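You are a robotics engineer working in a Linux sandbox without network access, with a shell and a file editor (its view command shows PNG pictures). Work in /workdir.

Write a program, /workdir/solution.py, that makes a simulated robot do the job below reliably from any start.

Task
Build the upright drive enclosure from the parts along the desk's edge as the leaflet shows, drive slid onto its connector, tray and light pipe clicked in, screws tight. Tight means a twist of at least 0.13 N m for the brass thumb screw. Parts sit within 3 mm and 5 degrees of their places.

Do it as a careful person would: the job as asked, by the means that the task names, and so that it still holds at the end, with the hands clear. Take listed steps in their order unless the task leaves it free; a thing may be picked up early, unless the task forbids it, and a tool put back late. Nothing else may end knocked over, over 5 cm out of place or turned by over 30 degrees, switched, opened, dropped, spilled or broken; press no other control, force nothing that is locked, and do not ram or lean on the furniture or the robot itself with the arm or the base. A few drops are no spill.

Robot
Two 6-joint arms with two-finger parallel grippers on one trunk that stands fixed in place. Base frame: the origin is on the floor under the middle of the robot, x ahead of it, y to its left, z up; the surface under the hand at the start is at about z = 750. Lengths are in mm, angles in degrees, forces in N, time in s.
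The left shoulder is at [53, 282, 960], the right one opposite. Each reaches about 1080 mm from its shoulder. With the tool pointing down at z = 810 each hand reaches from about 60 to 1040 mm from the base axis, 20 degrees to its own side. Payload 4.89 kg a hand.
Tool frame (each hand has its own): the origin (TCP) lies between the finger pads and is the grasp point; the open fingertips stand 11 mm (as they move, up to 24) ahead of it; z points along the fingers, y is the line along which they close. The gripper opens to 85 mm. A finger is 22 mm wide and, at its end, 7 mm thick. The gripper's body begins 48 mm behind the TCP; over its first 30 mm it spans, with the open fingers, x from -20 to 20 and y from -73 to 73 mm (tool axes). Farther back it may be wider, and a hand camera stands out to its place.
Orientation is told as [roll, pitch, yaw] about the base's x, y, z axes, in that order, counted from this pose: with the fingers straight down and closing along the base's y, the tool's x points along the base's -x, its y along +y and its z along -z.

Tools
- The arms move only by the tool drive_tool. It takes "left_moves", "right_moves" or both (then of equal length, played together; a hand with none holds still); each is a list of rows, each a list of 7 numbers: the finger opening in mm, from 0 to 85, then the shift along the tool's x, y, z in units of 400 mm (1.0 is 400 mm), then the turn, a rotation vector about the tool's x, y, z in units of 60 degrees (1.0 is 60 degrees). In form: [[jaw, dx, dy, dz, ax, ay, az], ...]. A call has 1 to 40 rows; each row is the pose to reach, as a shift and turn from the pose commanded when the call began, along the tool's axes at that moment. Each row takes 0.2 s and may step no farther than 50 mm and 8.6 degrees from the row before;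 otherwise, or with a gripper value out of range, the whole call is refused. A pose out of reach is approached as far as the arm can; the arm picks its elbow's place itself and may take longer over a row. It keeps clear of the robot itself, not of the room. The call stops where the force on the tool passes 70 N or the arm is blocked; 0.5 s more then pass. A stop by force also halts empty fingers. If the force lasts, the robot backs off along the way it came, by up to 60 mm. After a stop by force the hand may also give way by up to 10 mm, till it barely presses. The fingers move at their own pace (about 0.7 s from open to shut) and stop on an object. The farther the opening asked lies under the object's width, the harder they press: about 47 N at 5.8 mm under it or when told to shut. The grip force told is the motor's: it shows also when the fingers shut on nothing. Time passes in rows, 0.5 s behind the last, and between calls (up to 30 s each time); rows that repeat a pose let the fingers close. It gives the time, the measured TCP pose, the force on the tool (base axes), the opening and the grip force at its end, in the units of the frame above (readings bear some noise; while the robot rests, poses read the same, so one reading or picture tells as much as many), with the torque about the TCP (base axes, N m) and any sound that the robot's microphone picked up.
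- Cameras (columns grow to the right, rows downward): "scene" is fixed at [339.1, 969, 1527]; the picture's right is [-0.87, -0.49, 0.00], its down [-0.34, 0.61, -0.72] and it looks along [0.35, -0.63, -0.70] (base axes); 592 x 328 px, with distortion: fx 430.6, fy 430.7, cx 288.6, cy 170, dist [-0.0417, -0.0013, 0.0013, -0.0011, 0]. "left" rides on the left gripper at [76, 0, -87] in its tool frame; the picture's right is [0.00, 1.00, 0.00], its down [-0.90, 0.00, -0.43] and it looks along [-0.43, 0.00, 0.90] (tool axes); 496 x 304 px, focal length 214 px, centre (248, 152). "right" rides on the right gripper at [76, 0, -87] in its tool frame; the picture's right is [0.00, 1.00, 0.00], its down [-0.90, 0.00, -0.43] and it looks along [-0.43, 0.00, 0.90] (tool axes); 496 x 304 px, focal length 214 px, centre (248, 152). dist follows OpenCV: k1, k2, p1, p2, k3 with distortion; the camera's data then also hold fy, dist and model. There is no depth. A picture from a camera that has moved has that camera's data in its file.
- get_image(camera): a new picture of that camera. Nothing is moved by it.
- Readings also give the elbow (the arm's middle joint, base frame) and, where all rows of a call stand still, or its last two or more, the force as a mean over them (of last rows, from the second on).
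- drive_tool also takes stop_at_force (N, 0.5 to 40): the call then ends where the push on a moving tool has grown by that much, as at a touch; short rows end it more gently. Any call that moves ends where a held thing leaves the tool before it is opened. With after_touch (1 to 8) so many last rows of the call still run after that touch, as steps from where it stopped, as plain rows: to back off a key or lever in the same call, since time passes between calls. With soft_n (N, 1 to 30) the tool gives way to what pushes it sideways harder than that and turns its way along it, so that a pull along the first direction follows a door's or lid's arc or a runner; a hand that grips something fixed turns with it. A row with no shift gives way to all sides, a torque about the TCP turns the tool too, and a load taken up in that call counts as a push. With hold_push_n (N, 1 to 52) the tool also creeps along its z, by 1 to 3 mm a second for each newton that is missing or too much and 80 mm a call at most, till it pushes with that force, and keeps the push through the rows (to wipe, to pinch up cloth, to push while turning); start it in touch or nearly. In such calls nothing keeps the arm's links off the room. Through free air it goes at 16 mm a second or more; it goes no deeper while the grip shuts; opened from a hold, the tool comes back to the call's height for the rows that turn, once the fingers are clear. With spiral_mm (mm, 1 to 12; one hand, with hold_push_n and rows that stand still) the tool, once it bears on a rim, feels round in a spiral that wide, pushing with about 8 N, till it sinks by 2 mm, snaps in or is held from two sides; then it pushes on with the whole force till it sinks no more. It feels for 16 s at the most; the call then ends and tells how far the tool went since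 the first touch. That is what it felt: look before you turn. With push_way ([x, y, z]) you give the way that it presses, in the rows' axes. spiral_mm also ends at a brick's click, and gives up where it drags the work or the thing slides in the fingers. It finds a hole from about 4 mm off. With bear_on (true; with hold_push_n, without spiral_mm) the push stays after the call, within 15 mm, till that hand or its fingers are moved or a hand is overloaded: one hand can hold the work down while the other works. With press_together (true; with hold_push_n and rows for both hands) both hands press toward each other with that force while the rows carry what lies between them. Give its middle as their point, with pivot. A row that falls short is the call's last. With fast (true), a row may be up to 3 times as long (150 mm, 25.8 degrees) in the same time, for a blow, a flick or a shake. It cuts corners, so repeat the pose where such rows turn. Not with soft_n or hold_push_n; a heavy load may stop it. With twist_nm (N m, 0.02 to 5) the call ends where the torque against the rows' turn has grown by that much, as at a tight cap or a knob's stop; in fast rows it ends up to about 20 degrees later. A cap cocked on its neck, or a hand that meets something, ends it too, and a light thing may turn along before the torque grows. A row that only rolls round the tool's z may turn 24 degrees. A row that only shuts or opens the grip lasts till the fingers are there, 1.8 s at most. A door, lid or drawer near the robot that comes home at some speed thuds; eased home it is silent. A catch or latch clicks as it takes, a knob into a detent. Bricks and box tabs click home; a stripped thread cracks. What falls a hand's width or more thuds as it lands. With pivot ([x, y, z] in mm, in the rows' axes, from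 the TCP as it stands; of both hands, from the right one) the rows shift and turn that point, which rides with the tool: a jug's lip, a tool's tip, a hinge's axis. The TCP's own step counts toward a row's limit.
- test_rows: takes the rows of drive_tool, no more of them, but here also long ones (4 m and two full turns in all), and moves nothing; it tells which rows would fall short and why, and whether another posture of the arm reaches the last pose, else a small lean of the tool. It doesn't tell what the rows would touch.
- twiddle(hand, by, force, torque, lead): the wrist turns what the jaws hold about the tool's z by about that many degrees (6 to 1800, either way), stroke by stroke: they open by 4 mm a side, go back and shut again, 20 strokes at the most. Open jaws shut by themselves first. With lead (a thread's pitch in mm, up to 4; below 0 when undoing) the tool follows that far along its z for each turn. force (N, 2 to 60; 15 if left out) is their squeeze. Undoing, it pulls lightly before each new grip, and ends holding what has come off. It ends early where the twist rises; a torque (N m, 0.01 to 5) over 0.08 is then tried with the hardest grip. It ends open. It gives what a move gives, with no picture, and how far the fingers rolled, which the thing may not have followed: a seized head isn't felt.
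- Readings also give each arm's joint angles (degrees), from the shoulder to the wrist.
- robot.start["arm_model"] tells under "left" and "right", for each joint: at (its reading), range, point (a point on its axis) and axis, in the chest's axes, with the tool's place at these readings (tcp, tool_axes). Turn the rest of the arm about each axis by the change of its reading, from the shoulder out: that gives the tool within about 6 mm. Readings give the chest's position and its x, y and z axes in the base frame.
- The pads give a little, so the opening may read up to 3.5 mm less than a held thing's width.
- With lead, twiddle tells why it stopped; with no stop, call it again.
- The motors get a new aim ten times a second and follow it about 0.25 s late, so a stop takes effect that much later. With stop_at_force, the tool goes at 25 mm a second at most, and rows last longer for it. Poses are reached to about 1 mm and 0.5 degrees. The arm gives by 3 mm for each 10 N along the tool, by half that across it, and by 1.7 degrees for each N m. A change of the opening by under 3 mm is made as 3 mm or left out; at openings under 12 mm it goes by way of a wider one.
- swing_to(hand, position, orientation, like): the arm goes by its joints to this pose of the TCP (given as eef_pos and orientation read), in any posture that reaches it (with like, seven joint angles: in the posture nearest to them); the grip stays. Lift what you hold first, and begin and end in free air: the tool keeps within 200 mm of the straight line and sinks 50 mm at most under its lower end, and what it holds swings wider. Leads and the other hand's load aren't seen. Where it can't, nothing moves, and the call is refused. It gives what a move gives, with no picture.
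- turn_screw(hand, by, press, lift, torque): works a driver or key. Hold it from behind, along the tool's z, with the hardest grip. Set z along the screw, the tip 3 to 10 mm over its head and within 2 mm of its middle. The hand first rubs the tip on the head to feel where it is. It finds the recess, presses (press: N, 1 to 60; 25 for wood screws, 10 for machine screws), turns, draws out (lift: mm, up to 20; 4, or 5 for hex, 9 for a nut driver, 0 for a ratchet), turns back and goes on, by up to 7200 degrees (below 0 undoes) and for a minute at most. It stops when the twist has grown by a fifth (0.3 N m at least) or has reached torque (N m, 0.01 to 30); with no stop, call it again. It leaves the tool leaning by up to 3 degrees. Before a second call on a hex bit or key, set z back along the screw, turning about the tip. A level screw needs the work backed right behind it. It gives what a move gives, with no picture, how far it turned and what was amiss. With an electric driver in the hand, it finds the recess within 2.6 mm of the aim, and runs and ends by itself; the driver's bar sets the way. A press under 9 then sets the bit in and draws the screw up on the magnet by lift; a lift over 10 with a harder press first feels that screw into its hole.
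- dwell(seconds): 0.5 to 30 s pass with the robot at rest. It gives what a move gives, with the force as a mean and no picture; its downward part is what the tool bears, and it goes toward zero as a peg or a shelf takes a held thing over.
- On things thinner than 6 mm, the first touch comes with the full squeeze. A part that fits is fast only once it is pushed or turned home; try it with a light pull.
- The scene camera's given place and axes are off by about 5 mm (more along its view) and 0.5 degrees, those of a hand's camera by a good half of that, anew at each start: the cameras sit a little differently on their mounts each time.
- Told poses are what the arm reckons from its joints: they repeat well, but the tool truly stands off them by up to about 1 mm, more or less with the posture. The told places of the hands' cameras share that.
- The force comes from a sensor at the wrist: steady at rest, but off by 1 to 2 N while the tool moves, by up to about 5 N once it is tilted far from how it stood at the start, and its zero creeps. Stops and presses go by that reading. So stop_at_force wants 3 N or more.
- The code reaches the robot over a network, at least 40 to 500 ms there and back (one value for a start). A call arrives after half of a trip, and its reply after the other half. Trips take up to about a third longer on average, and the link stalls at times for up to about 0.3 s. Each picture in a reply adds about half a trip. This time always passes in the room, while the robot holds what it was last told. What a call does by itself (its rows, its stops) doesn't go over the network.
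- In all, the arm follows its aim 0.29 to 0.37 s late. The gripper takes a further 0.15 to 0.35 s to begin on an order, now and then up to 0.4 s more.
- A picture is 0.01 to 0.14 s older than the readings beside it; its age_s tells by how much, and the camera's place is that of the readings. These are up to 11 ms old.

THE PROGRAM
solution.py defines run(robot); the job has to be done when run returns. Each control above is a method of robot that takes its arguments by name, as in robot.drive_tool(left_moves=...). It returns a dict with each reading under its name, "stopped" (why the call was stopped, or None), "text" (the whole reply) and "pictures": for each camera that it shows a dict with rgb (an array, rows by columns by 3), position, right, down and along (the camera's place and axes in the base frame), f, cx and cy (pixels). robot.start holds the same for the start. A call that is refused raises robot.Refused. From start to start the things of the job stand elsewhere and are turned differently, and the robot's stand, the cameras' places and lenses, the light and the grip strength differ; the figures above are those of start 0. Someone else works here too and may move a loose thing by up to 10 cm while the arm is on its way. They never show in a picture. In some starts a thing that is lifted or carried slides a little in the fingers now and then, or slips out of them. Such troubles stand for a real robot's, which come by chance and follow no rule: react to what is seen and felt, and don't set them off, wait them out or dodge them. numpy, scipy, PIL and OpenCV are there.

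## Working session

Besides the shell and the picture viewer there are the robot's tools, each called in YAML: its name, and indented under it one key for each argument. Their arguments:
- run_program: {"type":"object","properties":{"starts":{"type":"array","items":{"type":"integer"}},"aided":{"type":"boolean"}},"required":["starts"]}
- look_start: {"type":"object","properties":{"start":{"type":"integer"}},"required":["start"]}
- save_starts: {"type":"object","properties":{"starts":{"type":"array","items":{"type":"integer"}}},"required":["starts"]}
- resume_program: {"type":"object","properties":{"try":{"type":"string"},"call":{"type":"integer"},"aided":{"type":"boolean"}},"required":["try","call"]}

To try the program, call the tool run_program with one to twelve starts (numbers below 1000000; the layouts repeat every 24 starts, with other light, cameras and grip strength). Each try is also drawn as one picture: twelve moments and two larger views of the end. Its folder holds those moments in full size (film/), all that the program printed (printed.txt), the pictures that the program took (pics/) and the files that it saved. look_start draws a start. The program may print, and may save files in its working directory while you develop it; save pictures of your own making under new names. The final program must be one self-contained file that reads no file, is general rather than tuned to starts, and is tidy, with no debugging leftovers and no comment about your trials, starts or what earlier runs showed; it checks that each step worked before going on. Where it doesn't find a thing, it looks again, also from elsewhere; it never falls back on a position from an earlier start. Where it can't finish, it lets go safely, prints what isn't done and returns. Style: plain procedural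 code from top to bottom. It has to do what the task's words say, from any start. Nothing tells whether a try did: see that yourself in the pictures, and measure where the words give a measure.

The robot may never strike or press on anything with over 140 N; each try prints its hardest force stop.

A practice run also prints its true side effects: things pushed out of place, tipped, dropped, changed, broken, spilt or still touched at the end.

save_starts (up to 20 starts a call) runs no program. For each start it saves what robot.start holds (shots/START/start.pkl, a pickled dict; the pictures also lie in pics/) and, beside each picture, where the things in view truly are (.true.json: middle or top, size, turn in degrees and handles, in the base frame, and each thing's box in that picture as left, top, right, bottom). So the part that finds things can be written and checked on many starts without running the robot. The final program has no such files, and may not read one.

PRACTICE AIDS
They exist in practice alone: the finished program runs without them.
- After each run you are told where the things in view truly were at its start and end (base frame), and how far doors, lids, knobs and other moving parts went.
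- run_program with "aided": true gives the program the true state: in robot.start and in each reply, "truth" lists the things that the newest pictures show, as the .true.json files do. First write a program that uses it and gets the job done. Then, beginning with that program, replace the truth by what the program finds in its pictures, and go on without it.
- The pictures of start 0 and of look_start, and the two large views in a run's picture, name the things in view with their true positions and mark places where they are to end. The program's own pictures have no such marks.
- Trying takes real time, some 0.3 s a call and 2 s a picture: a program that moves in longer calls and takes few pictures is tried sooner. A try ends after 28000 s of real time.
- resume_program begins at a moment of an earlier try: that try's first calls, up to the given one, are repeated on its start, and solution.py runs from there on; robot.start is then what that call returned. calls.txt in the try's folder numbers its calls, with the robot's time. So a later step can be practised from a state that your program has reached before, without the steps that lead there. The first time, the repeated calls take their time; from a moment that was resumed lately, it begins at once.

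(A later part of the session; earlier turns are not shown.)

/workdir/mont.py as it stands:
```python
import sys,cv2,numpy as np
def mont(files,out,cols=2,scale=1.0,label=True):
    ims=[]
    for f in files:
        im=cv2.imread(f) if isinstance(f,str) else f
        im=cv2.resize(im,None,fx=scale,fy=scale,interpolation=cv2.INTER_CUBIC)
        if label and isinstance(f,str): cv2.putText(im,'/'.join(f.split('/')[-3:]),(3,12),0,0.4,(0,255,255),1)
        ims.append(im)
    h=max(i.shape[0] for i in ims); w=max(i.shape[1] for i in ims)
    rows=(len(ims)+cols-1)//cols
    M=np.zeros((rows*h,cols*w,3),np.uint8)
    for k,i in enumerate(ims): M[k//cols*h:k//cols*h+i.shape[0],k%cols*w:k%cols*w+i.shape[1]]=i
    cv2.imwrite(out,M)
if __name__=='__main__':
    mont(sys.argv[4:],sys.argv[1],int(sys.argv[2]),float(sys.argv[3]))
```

```bash
cd /workdir; cmp solution.py dev/solution050.py && echo same; ls runs | tail -20; cat dev/verify4.py; wc -l solution.py
```

```text
same
049_start124
049_start125
049_start126
049_start127
049_start128
049_start129
049_start130
049_start131
050_start127
050_start132
050_start133
050_start134
050_start136
050_start139
050_start141
050_start143
050_start146
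050_start150
050_start151
050_start153
"""as verify3, choosing the pictures by colour: RUN start:x,y,yaw ..."""
from verify2 import *
def shows(v,k,P):
    kind,S=SEAT[k]; top=SHAPES[kind].solids[0]; c=np.r_[top.mean(0)[:2],top[:,2].max()-.5]; pts=carry(P@S,c+np.array([(x,y,0) for x in(-3,0,3) for y in(-3,0,3)]))
    w=SimpleNamespace(pose=v.tool@CAMERA,f=v.f,centre=v.centre); px,d=project(w,pts)
    return (d>60).all() and (d<330).all() and (abs(px-v.centre)<v.centre-5).all() and norm(v.tool[:3,3]-pts[4])>55 and likeness(colours_at(v.rgb,px[None]),SHAPES[kind].colour).mean()>.15
for a in sys.argv[2:]:
    s,p=a.split(':'); x,y,yaw=map(float,p.split(',')); P=shift(x,y,760)@turn(z=yaw); R=sorted(views(f'runs/{sys.argv[1]}_start{s}'),key=lambda v:v.n)
    M={h:calibrate([make_view(v.rgb,v.tool,CAMERA,85,v.f,v.centre) for v in [v for v in R if v.side==h and v.n>0][:len(STATIONS[h])]]) for h in SIDES}
    rail=[v for v in R[20:] if shows(v,'rail',P)]; pads=[v for v in R[20:] if sum(shows(v,k,P) for k in GROUPS[0])>=2 and shows(v,'pad1',P)]
    ims=[]; out=[]
    for g,C in zip(GROUPS,(pads[-6:],rail[-5:],R[-2:])):
        F=[]
        for v in C:
            w=SimpleNamespace(**vars(make_view(v.rgb,v.tool,M[v.side],85,v.f,v.centre)),name=f'{s}/{v.n}'); L=[]
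            for dx in range(-18,19,9):
                Q=P@shift(dx); B=[(SHAPES['stand'],Q@shift(z=-10)),(SHAPES['tray'],Q)]+[(SHAPES[SEAT[k][0]],Q@SEAT[k][1]) for k in g]
                mo,m=fit(B,[w],Q,(4,4,1,.2,.2,2)); L.append((m,moved(B,mo)))
            m,Q=max(L,key=lambda r:r[0]); F.append((m*np.mean([fit([b],[w],b[1],(.3,)*6,[c for c in Q if c is not b])[1] for b in Q[2:]]),w,Q))
        if not F: ims.append(None); out.append('NONE'); continue
        F.sort(key=lambda f:-f[0]); _,w,Q=F[0]; ims.append(crop(w,carry(Q[1][1],np.array([0,0,15. if 'pad0' in g else 100 if 'rail' in g else 128])),95 if 'pad0' in g else 135))
        for i,k in enumerate(g):
            r=[]
            for _,w,Q in F[:3]:
                b=Q[2+i]; fr=shift(*carry(b[1],b[0].middle)-Q[1][1][:3,3])@Q[1][1]; mo,m=fit([b],[w],fr,(2,2,1,2,2,2),[c for c in Q if c is not b]); r.append((m,step_of(inv(fr)@mo@fr)))
            m,e=max(r,key=lambda r:r[0]); out.append('%s %.1f/%.0fd(%.2f)'%(k,norm(e[:3]),norm(e[3:5] if k[:3] in('scr','pip') else e[3:]),m) if m else k+' unseen')
    print(s,*out,flush=True); pickle.dump(ims,open(f'/tmp/ver{s}.pkl','wb'))
2097 solution.py
```

```bash
cd /workdir; nproc; ls runs/050_start127 runs/050_start127/film; cat runs/050_start127/printed.txt | tail -30; wc -l runs/050_start127/calls.txt
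```

```text
2
runs/050_start127:
calls.txt
film
film.png
pics
printed.txt
solution.py

runs/050_start127/film:
00_0s.png
01_60s.png
02_149s.png
03_305s.png
04_487s.png
05_791s.png
06_1084s.png
07_1487s.png
08_1851s.png
09_2275s.png
10_2711s.png
11_3217s.png
Setback: something has slipped from the right hand.
Setback: something has slipped from the left hand.
The enclosure is built.
998 runs/050_start127/calls.txt
```

```bash
cd /workdir; (dev/py dev/verify4.py 050 153:786,81,60 134:806,-5,90 132:815,-35,-90 133:676,-28,-90 136:728,119,77 139:764,48,119 141:733,-110,97 143:823,143,-79 146:729,55,-79 150:724,-40,-79 > /tmp/ver050.txt 2>&1 &) ; sleep 2; echo started
```

```text
started
```

View /workdir/runs/050_start127/film.png

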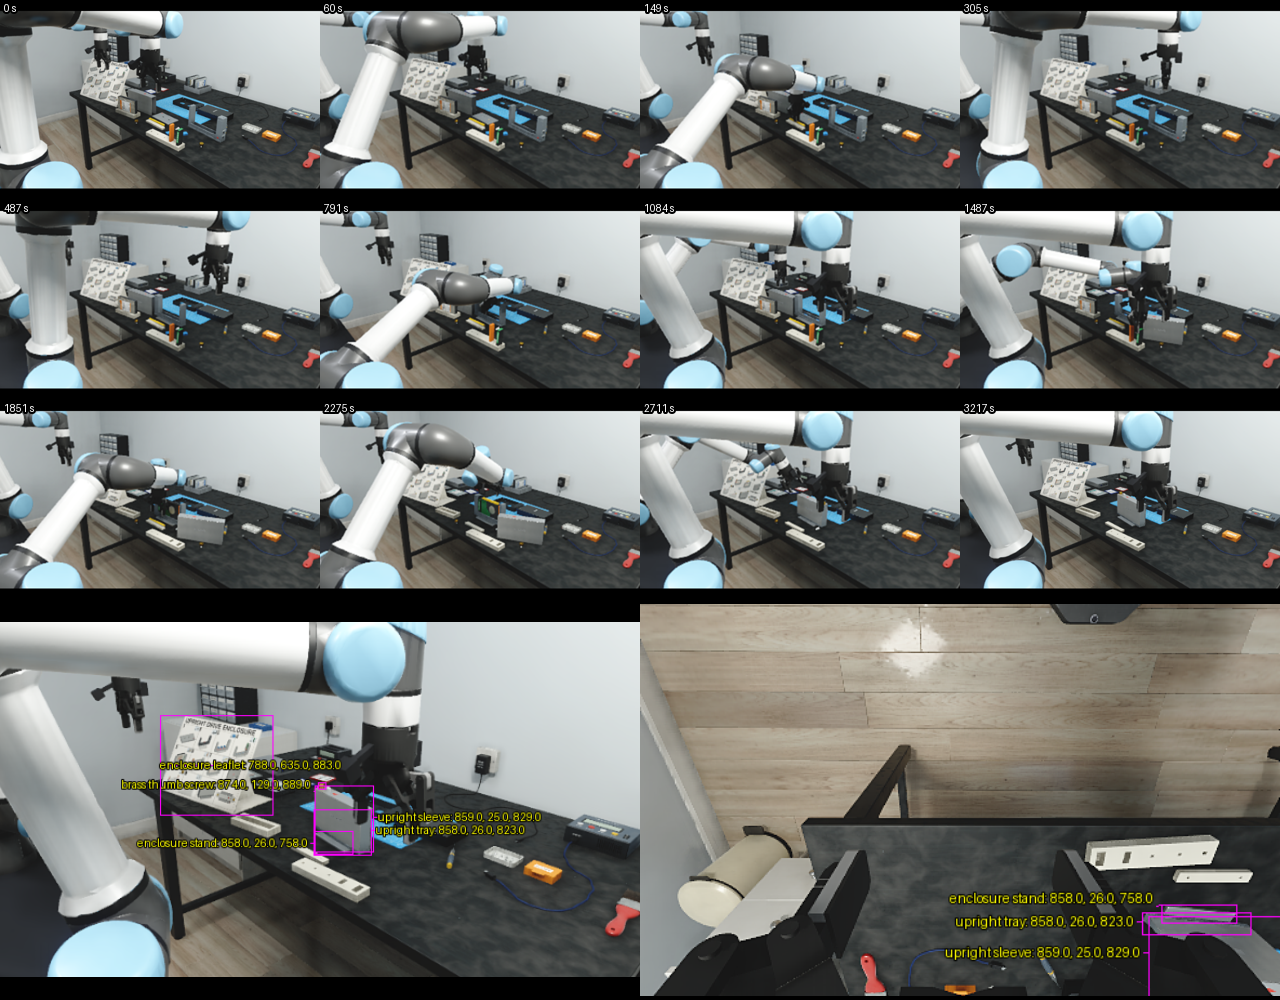

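```bash
cd /workdir; cut -c1-220 runs/050_start127/calls.txt | head -5; grep -n -i "left the tool\|thud\|slip" runs/050_start127/calls.txt | cut -c1-300
```

```text
1 5.9 s drive_tool
2 8.6 s drive_tool
3 8.7 s get_image
4 12.4 s drive_tool
5 12.5 s get_image
```

```bash
cd /workdir
cat dev/verify2.py | head -40; cat dev/dv.py | head -80; ls runs/050_start127/pics | wc -l; ls runs/050_start127/pics | head -8
```

```text
"""measures the parts in an unaided run's own pictures, relative to the tray. usage: RUN start:x,y,yaw ..."""
from dv import *
import json
def views(d):
    for f in sorted(glob.glob(d+'/pics/*_[lr]*.json')):
        if 'true' in f: continue
        c=json.load(open(f)); T=shift(*c['position']); T[:3,:3]=Rotation.from_matrix(np.array([c['right'],c['down'],c['along']]).T).as_matrix()
        tool=T@inv(CAMERA); side=f.split('_')[-1][:-5]
        yield SimpleNamespace(rgb=cv2.imread(f[:-4]+'png')[:,:,::-1].copy(),tool=tool,side=side,f=c['f'],centre=np.array([c['cx'],c['cy']])-.5,n=int(f.split('/')[-1].split('_')[0]))
SEAT={'pad0':('pad',shift(-62,0,4)),'pad1':('pad',shift(-10,0,4)),'pad2':('pad',shift(40,0,4)),'board':('board',shift(71.7,0,8)),'drive':('drive',shift(-9.3,0,14)),'wedge':('wedge',shift(-88.8,0,8)),
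      'rail':('rail',shift(-15,6.6,115.6)),'sleeve':('sleeve',shift(z=8)),'screw0':('screw',shift(-104,0,128)),'screw1':('screw',shift(104,0,128)),'pipe':('pipe',shift(68,0,128))}
GROUPS=[['pad0','pad1','pad2'],['board','drive','wedge','rail'],['sleeve','screw0','screw1','pipe']]
if __name__=='__main__':
  for a in sys.argv[2:]:
    s,p=a.split(':'); x,y,yaw=map(float,p.split(',')); P=shift(x,y,760)@turn(z=yaw); R=list(views(f'runs/{sys.argv[1]}_start{s}'))
    M={h:calibrate([make_view(v.rgb,v.tool,CAMERA,85,v.f,v.centre) for v in [v for v in R if v.side==h and v.n>0][:len(STATIONS[h])]]) for h in SIDES}
    V=[]
    for v in R:
        px,d=project(SimpleNamespace(pose=v.tool@M[v.side],f=v.f,centre=v.centre),carry(P,np.array([0,0,60.])))
        if 0<d<330 and (abs(px-v.centre)<v.centre).all(): V.append(SimpleNamespace(**vars(make_view(v.rgb,v.tool,M[v.side],85,v.f,v.centre)),n=v.n))
    out=[]; ims=[]
    for g in GROUPS:
        B=[(SHAPES['stand'],P@shift(z=-10)),(SHAPES['tray'],P)]+[(SHAPES[SEAT[k][0]],P@SEAT[k][1]) for k in g]; F=[]
        for v in V:
            mo,m=fit(B,[v],P,(4,4,1,.2,.2,1.5))
            if m>.35:
                Q=moved(B,mo); S=[fit([b],[v],b[1],(.3,)*6,[c for c in Q if c is not b])[1] for b in Q[2:]]
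                F.append((np.mean(np.sqrt(S)),v,Q))
        F.sort(key=lambda f:-f[0]); _,v,Q=F[0]; v.name=f'{s}/{v.n}'; ims.append(crop(v,carry(Q[1][1],np.array([0,0,15. if 'pad0' in g else 115])),95 if 'pad0' in g else 130))
        for i,k in enumerate(g):
            r=[]
            for _,v,Q in F[:4]:
                b=Q[2+i]; fr=shift(*carry(b[1],b[0].middle)-Q[1][1][:3,3])@Q[1][1]; mo,m=fit([b],[v],fr,(2,2,1,2,2,2),[c for c in Q if c is not b]); r.append((m,step_of(inv(fr)@mo@fr)))
            m,e=max(r,key=lambda r:r[0]); out.append('%s %.1fmm/%.0fd(%.2f)'%(k,norm(e[:3]),norm(e[3:5] if k[:3] in('scr','pip') else e[3:]),m))
    print(s,*out,flush=True); pickle.dump(ims,open(f'/tmp/ver{s}.pkl','wb'))
import os; os.environ['OPENBLAS_NUM_THREADS']='1'
import sys,pickle,glob,time; sys.path[:0]=['/workdir/dev','/workdir']
with open(f'/tmp/lib{os.getpid()}.py','w') as _f: _f.write(''.join(open(f).read() for f in sorted(glob.glob('/workdir/dev/src/*.py'))))
import shutil; shutil.move(_f.name,f'/workdir/dev/l{os.getpid()}'); os.replace(f'/workdir/dev/l{os.getpid()}','/workdir/dev/lib.py')
import lib
from lib import *
from mont import mont
np.set_printoptions(precision=2,suppress=True,linewidth=220)
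cv2.setNumThreads(1)
def rundir(s): return f'/workdir/runs/{"011" if s<12 else "012"}_start{s}'
TRUTH=pickle.load(open('/workdir/dev/truth.pkl','rb'))
def load_view(f,mount=None,reading=True):
    d=pickle.load(open(f,'rb')); (h,c),=d['pictures'].items(); r=d.get('last',{h+'_gripper_width':85}); reading=reading and 'last' in d
    T=shift(*c['position']); T[:3,:3]=Rotation.from_matrix(np.array([c['right'],c['down'],c['along']]).T).as_matrix()
    tool=T@inv(lib.CAMERA); w=r[h+'_gripper_width']
    if reading: tool[:3,3]=r[h+'_eef_pos']
    return SimpleNamespace(**vars(make_view(c['rgb'],tool,mount[h] if mount else lib.CAMERA,w,c['f'],np.array([c['cx'],c['cy']])-0.5)),told=T,w=w,side=h,name=f.split('/')[-1][:-4],last=r,truth=d.get('truth'))
def overlay(view,bodies,K=4,screens=(),pad=12,gain=1.3,size=None,centre=None):
    P=project(view,visible_edges(bodies,view,screens)[0])[0]
    if not len(P): return None
    lo=np.maximum(P.min(0)-pad,0).astype(int); hi=np.minimum(P.max(0)+pad,(496,304)).astype(int)
    if centre is not None:
        c=project(view,np.array(centre,float))[0]; lo=np.maximum(c-pad,0).astype(int); hi=np.minimum(c+pad,(496,304)).astype(int)
        if (hi-lo).min()<5: return None
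    if size: K=min(size[0]/(hi-lo)[0],size[1]/(hi-lo)[1])
    im=cv2.resize(np.clip(view.rgb[lo[1]:hi[1],lo[0]:hi[0],::-1]*float(gain),0,255).astype(np.uint8),None,fx=K,fy=K,interpolation=cv2.INTER_CUBIC)
    for p in P: cv2.circle(im,tuple(np.round(((p-lo+0.5)*K-0.5)*8).astype(int)),8,(255,0,255),-1,cv2.LINE_AA,3)
    im=im[::-1,::-1].copy(); cv2.putText(im,getattr(view,'name',''),(3,12),0,0.45,(0,255,255),1)
    return im
def ortho(view,P,u,v,K=8):
    U,V=np.meshgrid(np.arange(u[0],u[1],1/K),np.arange(v[1],v[0],-1/K))
    px,_=project(view,carry(P,np.dstack([U,V,0*U])))
    return colours_at(view.rgb.astype(np.float32),px)
def gridded(im,u,v,K=8,gain=1.5,grid=10):
    im=np.clip(im[:,:,::-1]*float(gain),0,255).astype(np.uint8).copy()
    for a in range(int(np.ceil(u[0]/grid))*grid,int(u[1]),grid):
        cv2.putText(im,str(a),(int((a-u[0])*K)-8,10),0,0.35,(0,255,255),1)
        for b in range(int(np.ceil(v[0]/grid))*grid,int(v[1]),grid):
            cv2.drawMarker(im,(int((a-u[0])*K),int((v[1]-b)*K)),(0,255,255),0,4)
            cv2.putText(im,str(b),(0,int((v[1]-b)*K)+4),0,0.35,(0,255,255),1)
    return im
def mounts(s):
    f=f'/workdir/v/mount{s}.pkl'
    if not os.path.exists(f):
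        pickle.dump({h:calibrate([load_view(g) for g in sorted(glob.glob(rundir(s)+f'/{h}?.pkl'))]) for h in SIDES},open(f,'wb'))
    return pickle.load(open(f,'rb'))
def survey_views(s):
    m=mounts(s); return [load_view(g,m) for h in SIDES for g in sorted(glob.glob(rundir(s)+f'/{h}?.pkl'))]
def run_views(run,pat='*'):
    d=glob.glob(f'/workdir/runs/{run}*')[0]; m=mounts(int(d.split('start')[1]))
    return [load_view(g,m) for p in pat.split() for g in sorted(glob.glob(f'{d}/{p}.pkl'))]
NAMES={'enclosure stand':'stand','upright tray':'tray','damper pad':'pad','bridge board':'board','archive drive':'drive','locking wedge':'wedge','drive rail':'rail','upright sleeve':'sleeve','brass thumb screw':'screw','light pipe':'pipe','rail holder':'rail holder','enclosure parts holder':'parts holder','archive drive holder':'drive holder'}
def guesses(t):
    k=NAMES[t['name']]; sh=SHAPES[k]; C=shift(*t['centre'][:2],np.mean([t['centre'][2],np.mean(t['foot_top_z'])])); y=t['yaw']; B=shift(*-sh.middle)
    if k in('board','drive'): return [C@turn(z=y-90)@B]
    if t['tilt']<30: return [C@turn(z=y)@B]
    if k in('tray','rail'): return [C@turn(z=y)@turn(x=sg*t['tilt'])@B for sg in(1,-1)]
    return [C@turn(z=a)@turn(y=t['tilt'])@B for a in range(0,360,20)]
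def fit_truth(t,V,screens=()):
    k=NAMES[t['name']]; sh=SHAPES[k]; R=[]
    for g in guesses(t):
        mo,m=fit([(sh,g)],V,shift(*carry(g,sh.middle)),(1,1,1,2,2,6 if k=='pipe' else 1),screens); R.append((m,0,mo@g,g))
    return max(R,key=lambda r:r[0])
def poses(s): return pickle.load(open('/workdir/dev/poses.pkl','rb'))[s]
def pose_of(s,k,i=0): return [P for n,P in poses(s) if n==k][i]
def refit(k,P,V,sp=(1,1,1,.3,.3,1),screens=()):
    mo,m=fit([(SHAPES[k],P)],V,shift(*carry(P,SHAPES[k].middle)),sp,screens); return mo@P,m
def profile(V,P,a,b,u,v,ru,rv,K=20):
    """cross-section: mean edge strength of the line a-b (part frame) shifted by u,v over views"""
    U,W=np.meshgrid(np.arange(*ru,1/K),np.arange(rv[1],rv[0],-1/K)); acc=0
    for view in V:
        im=0
        for t in np.linspace(0,1,25):
            pts=np.array(a)+(np.subtract(b,a))*t+U[...,None]*u+W[...,None]*v
            im=im+colours_at(16*np.sqrt(view.rgb.astype(np.float32)+10),project(view,carry(P,pts))[0])/25
        im=cv2.GaussianBlur(im,(0,0),2)
        g=np.sqrt((np.gradient(im,axis=0)**2+np.gradient(im,axis=1)**2).sum(2))*K
        acc=acc+g/(g+25)
    return np.repeat((acc/acc.max()*255)[...,None],3,2)
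def crop(view,c,r,size=400,gain=1.5):
390
000_left.json
000_left.png
000_right.json
000_right.png
000_scene.json
000_scene.png
004_left.json
004_left.png
```

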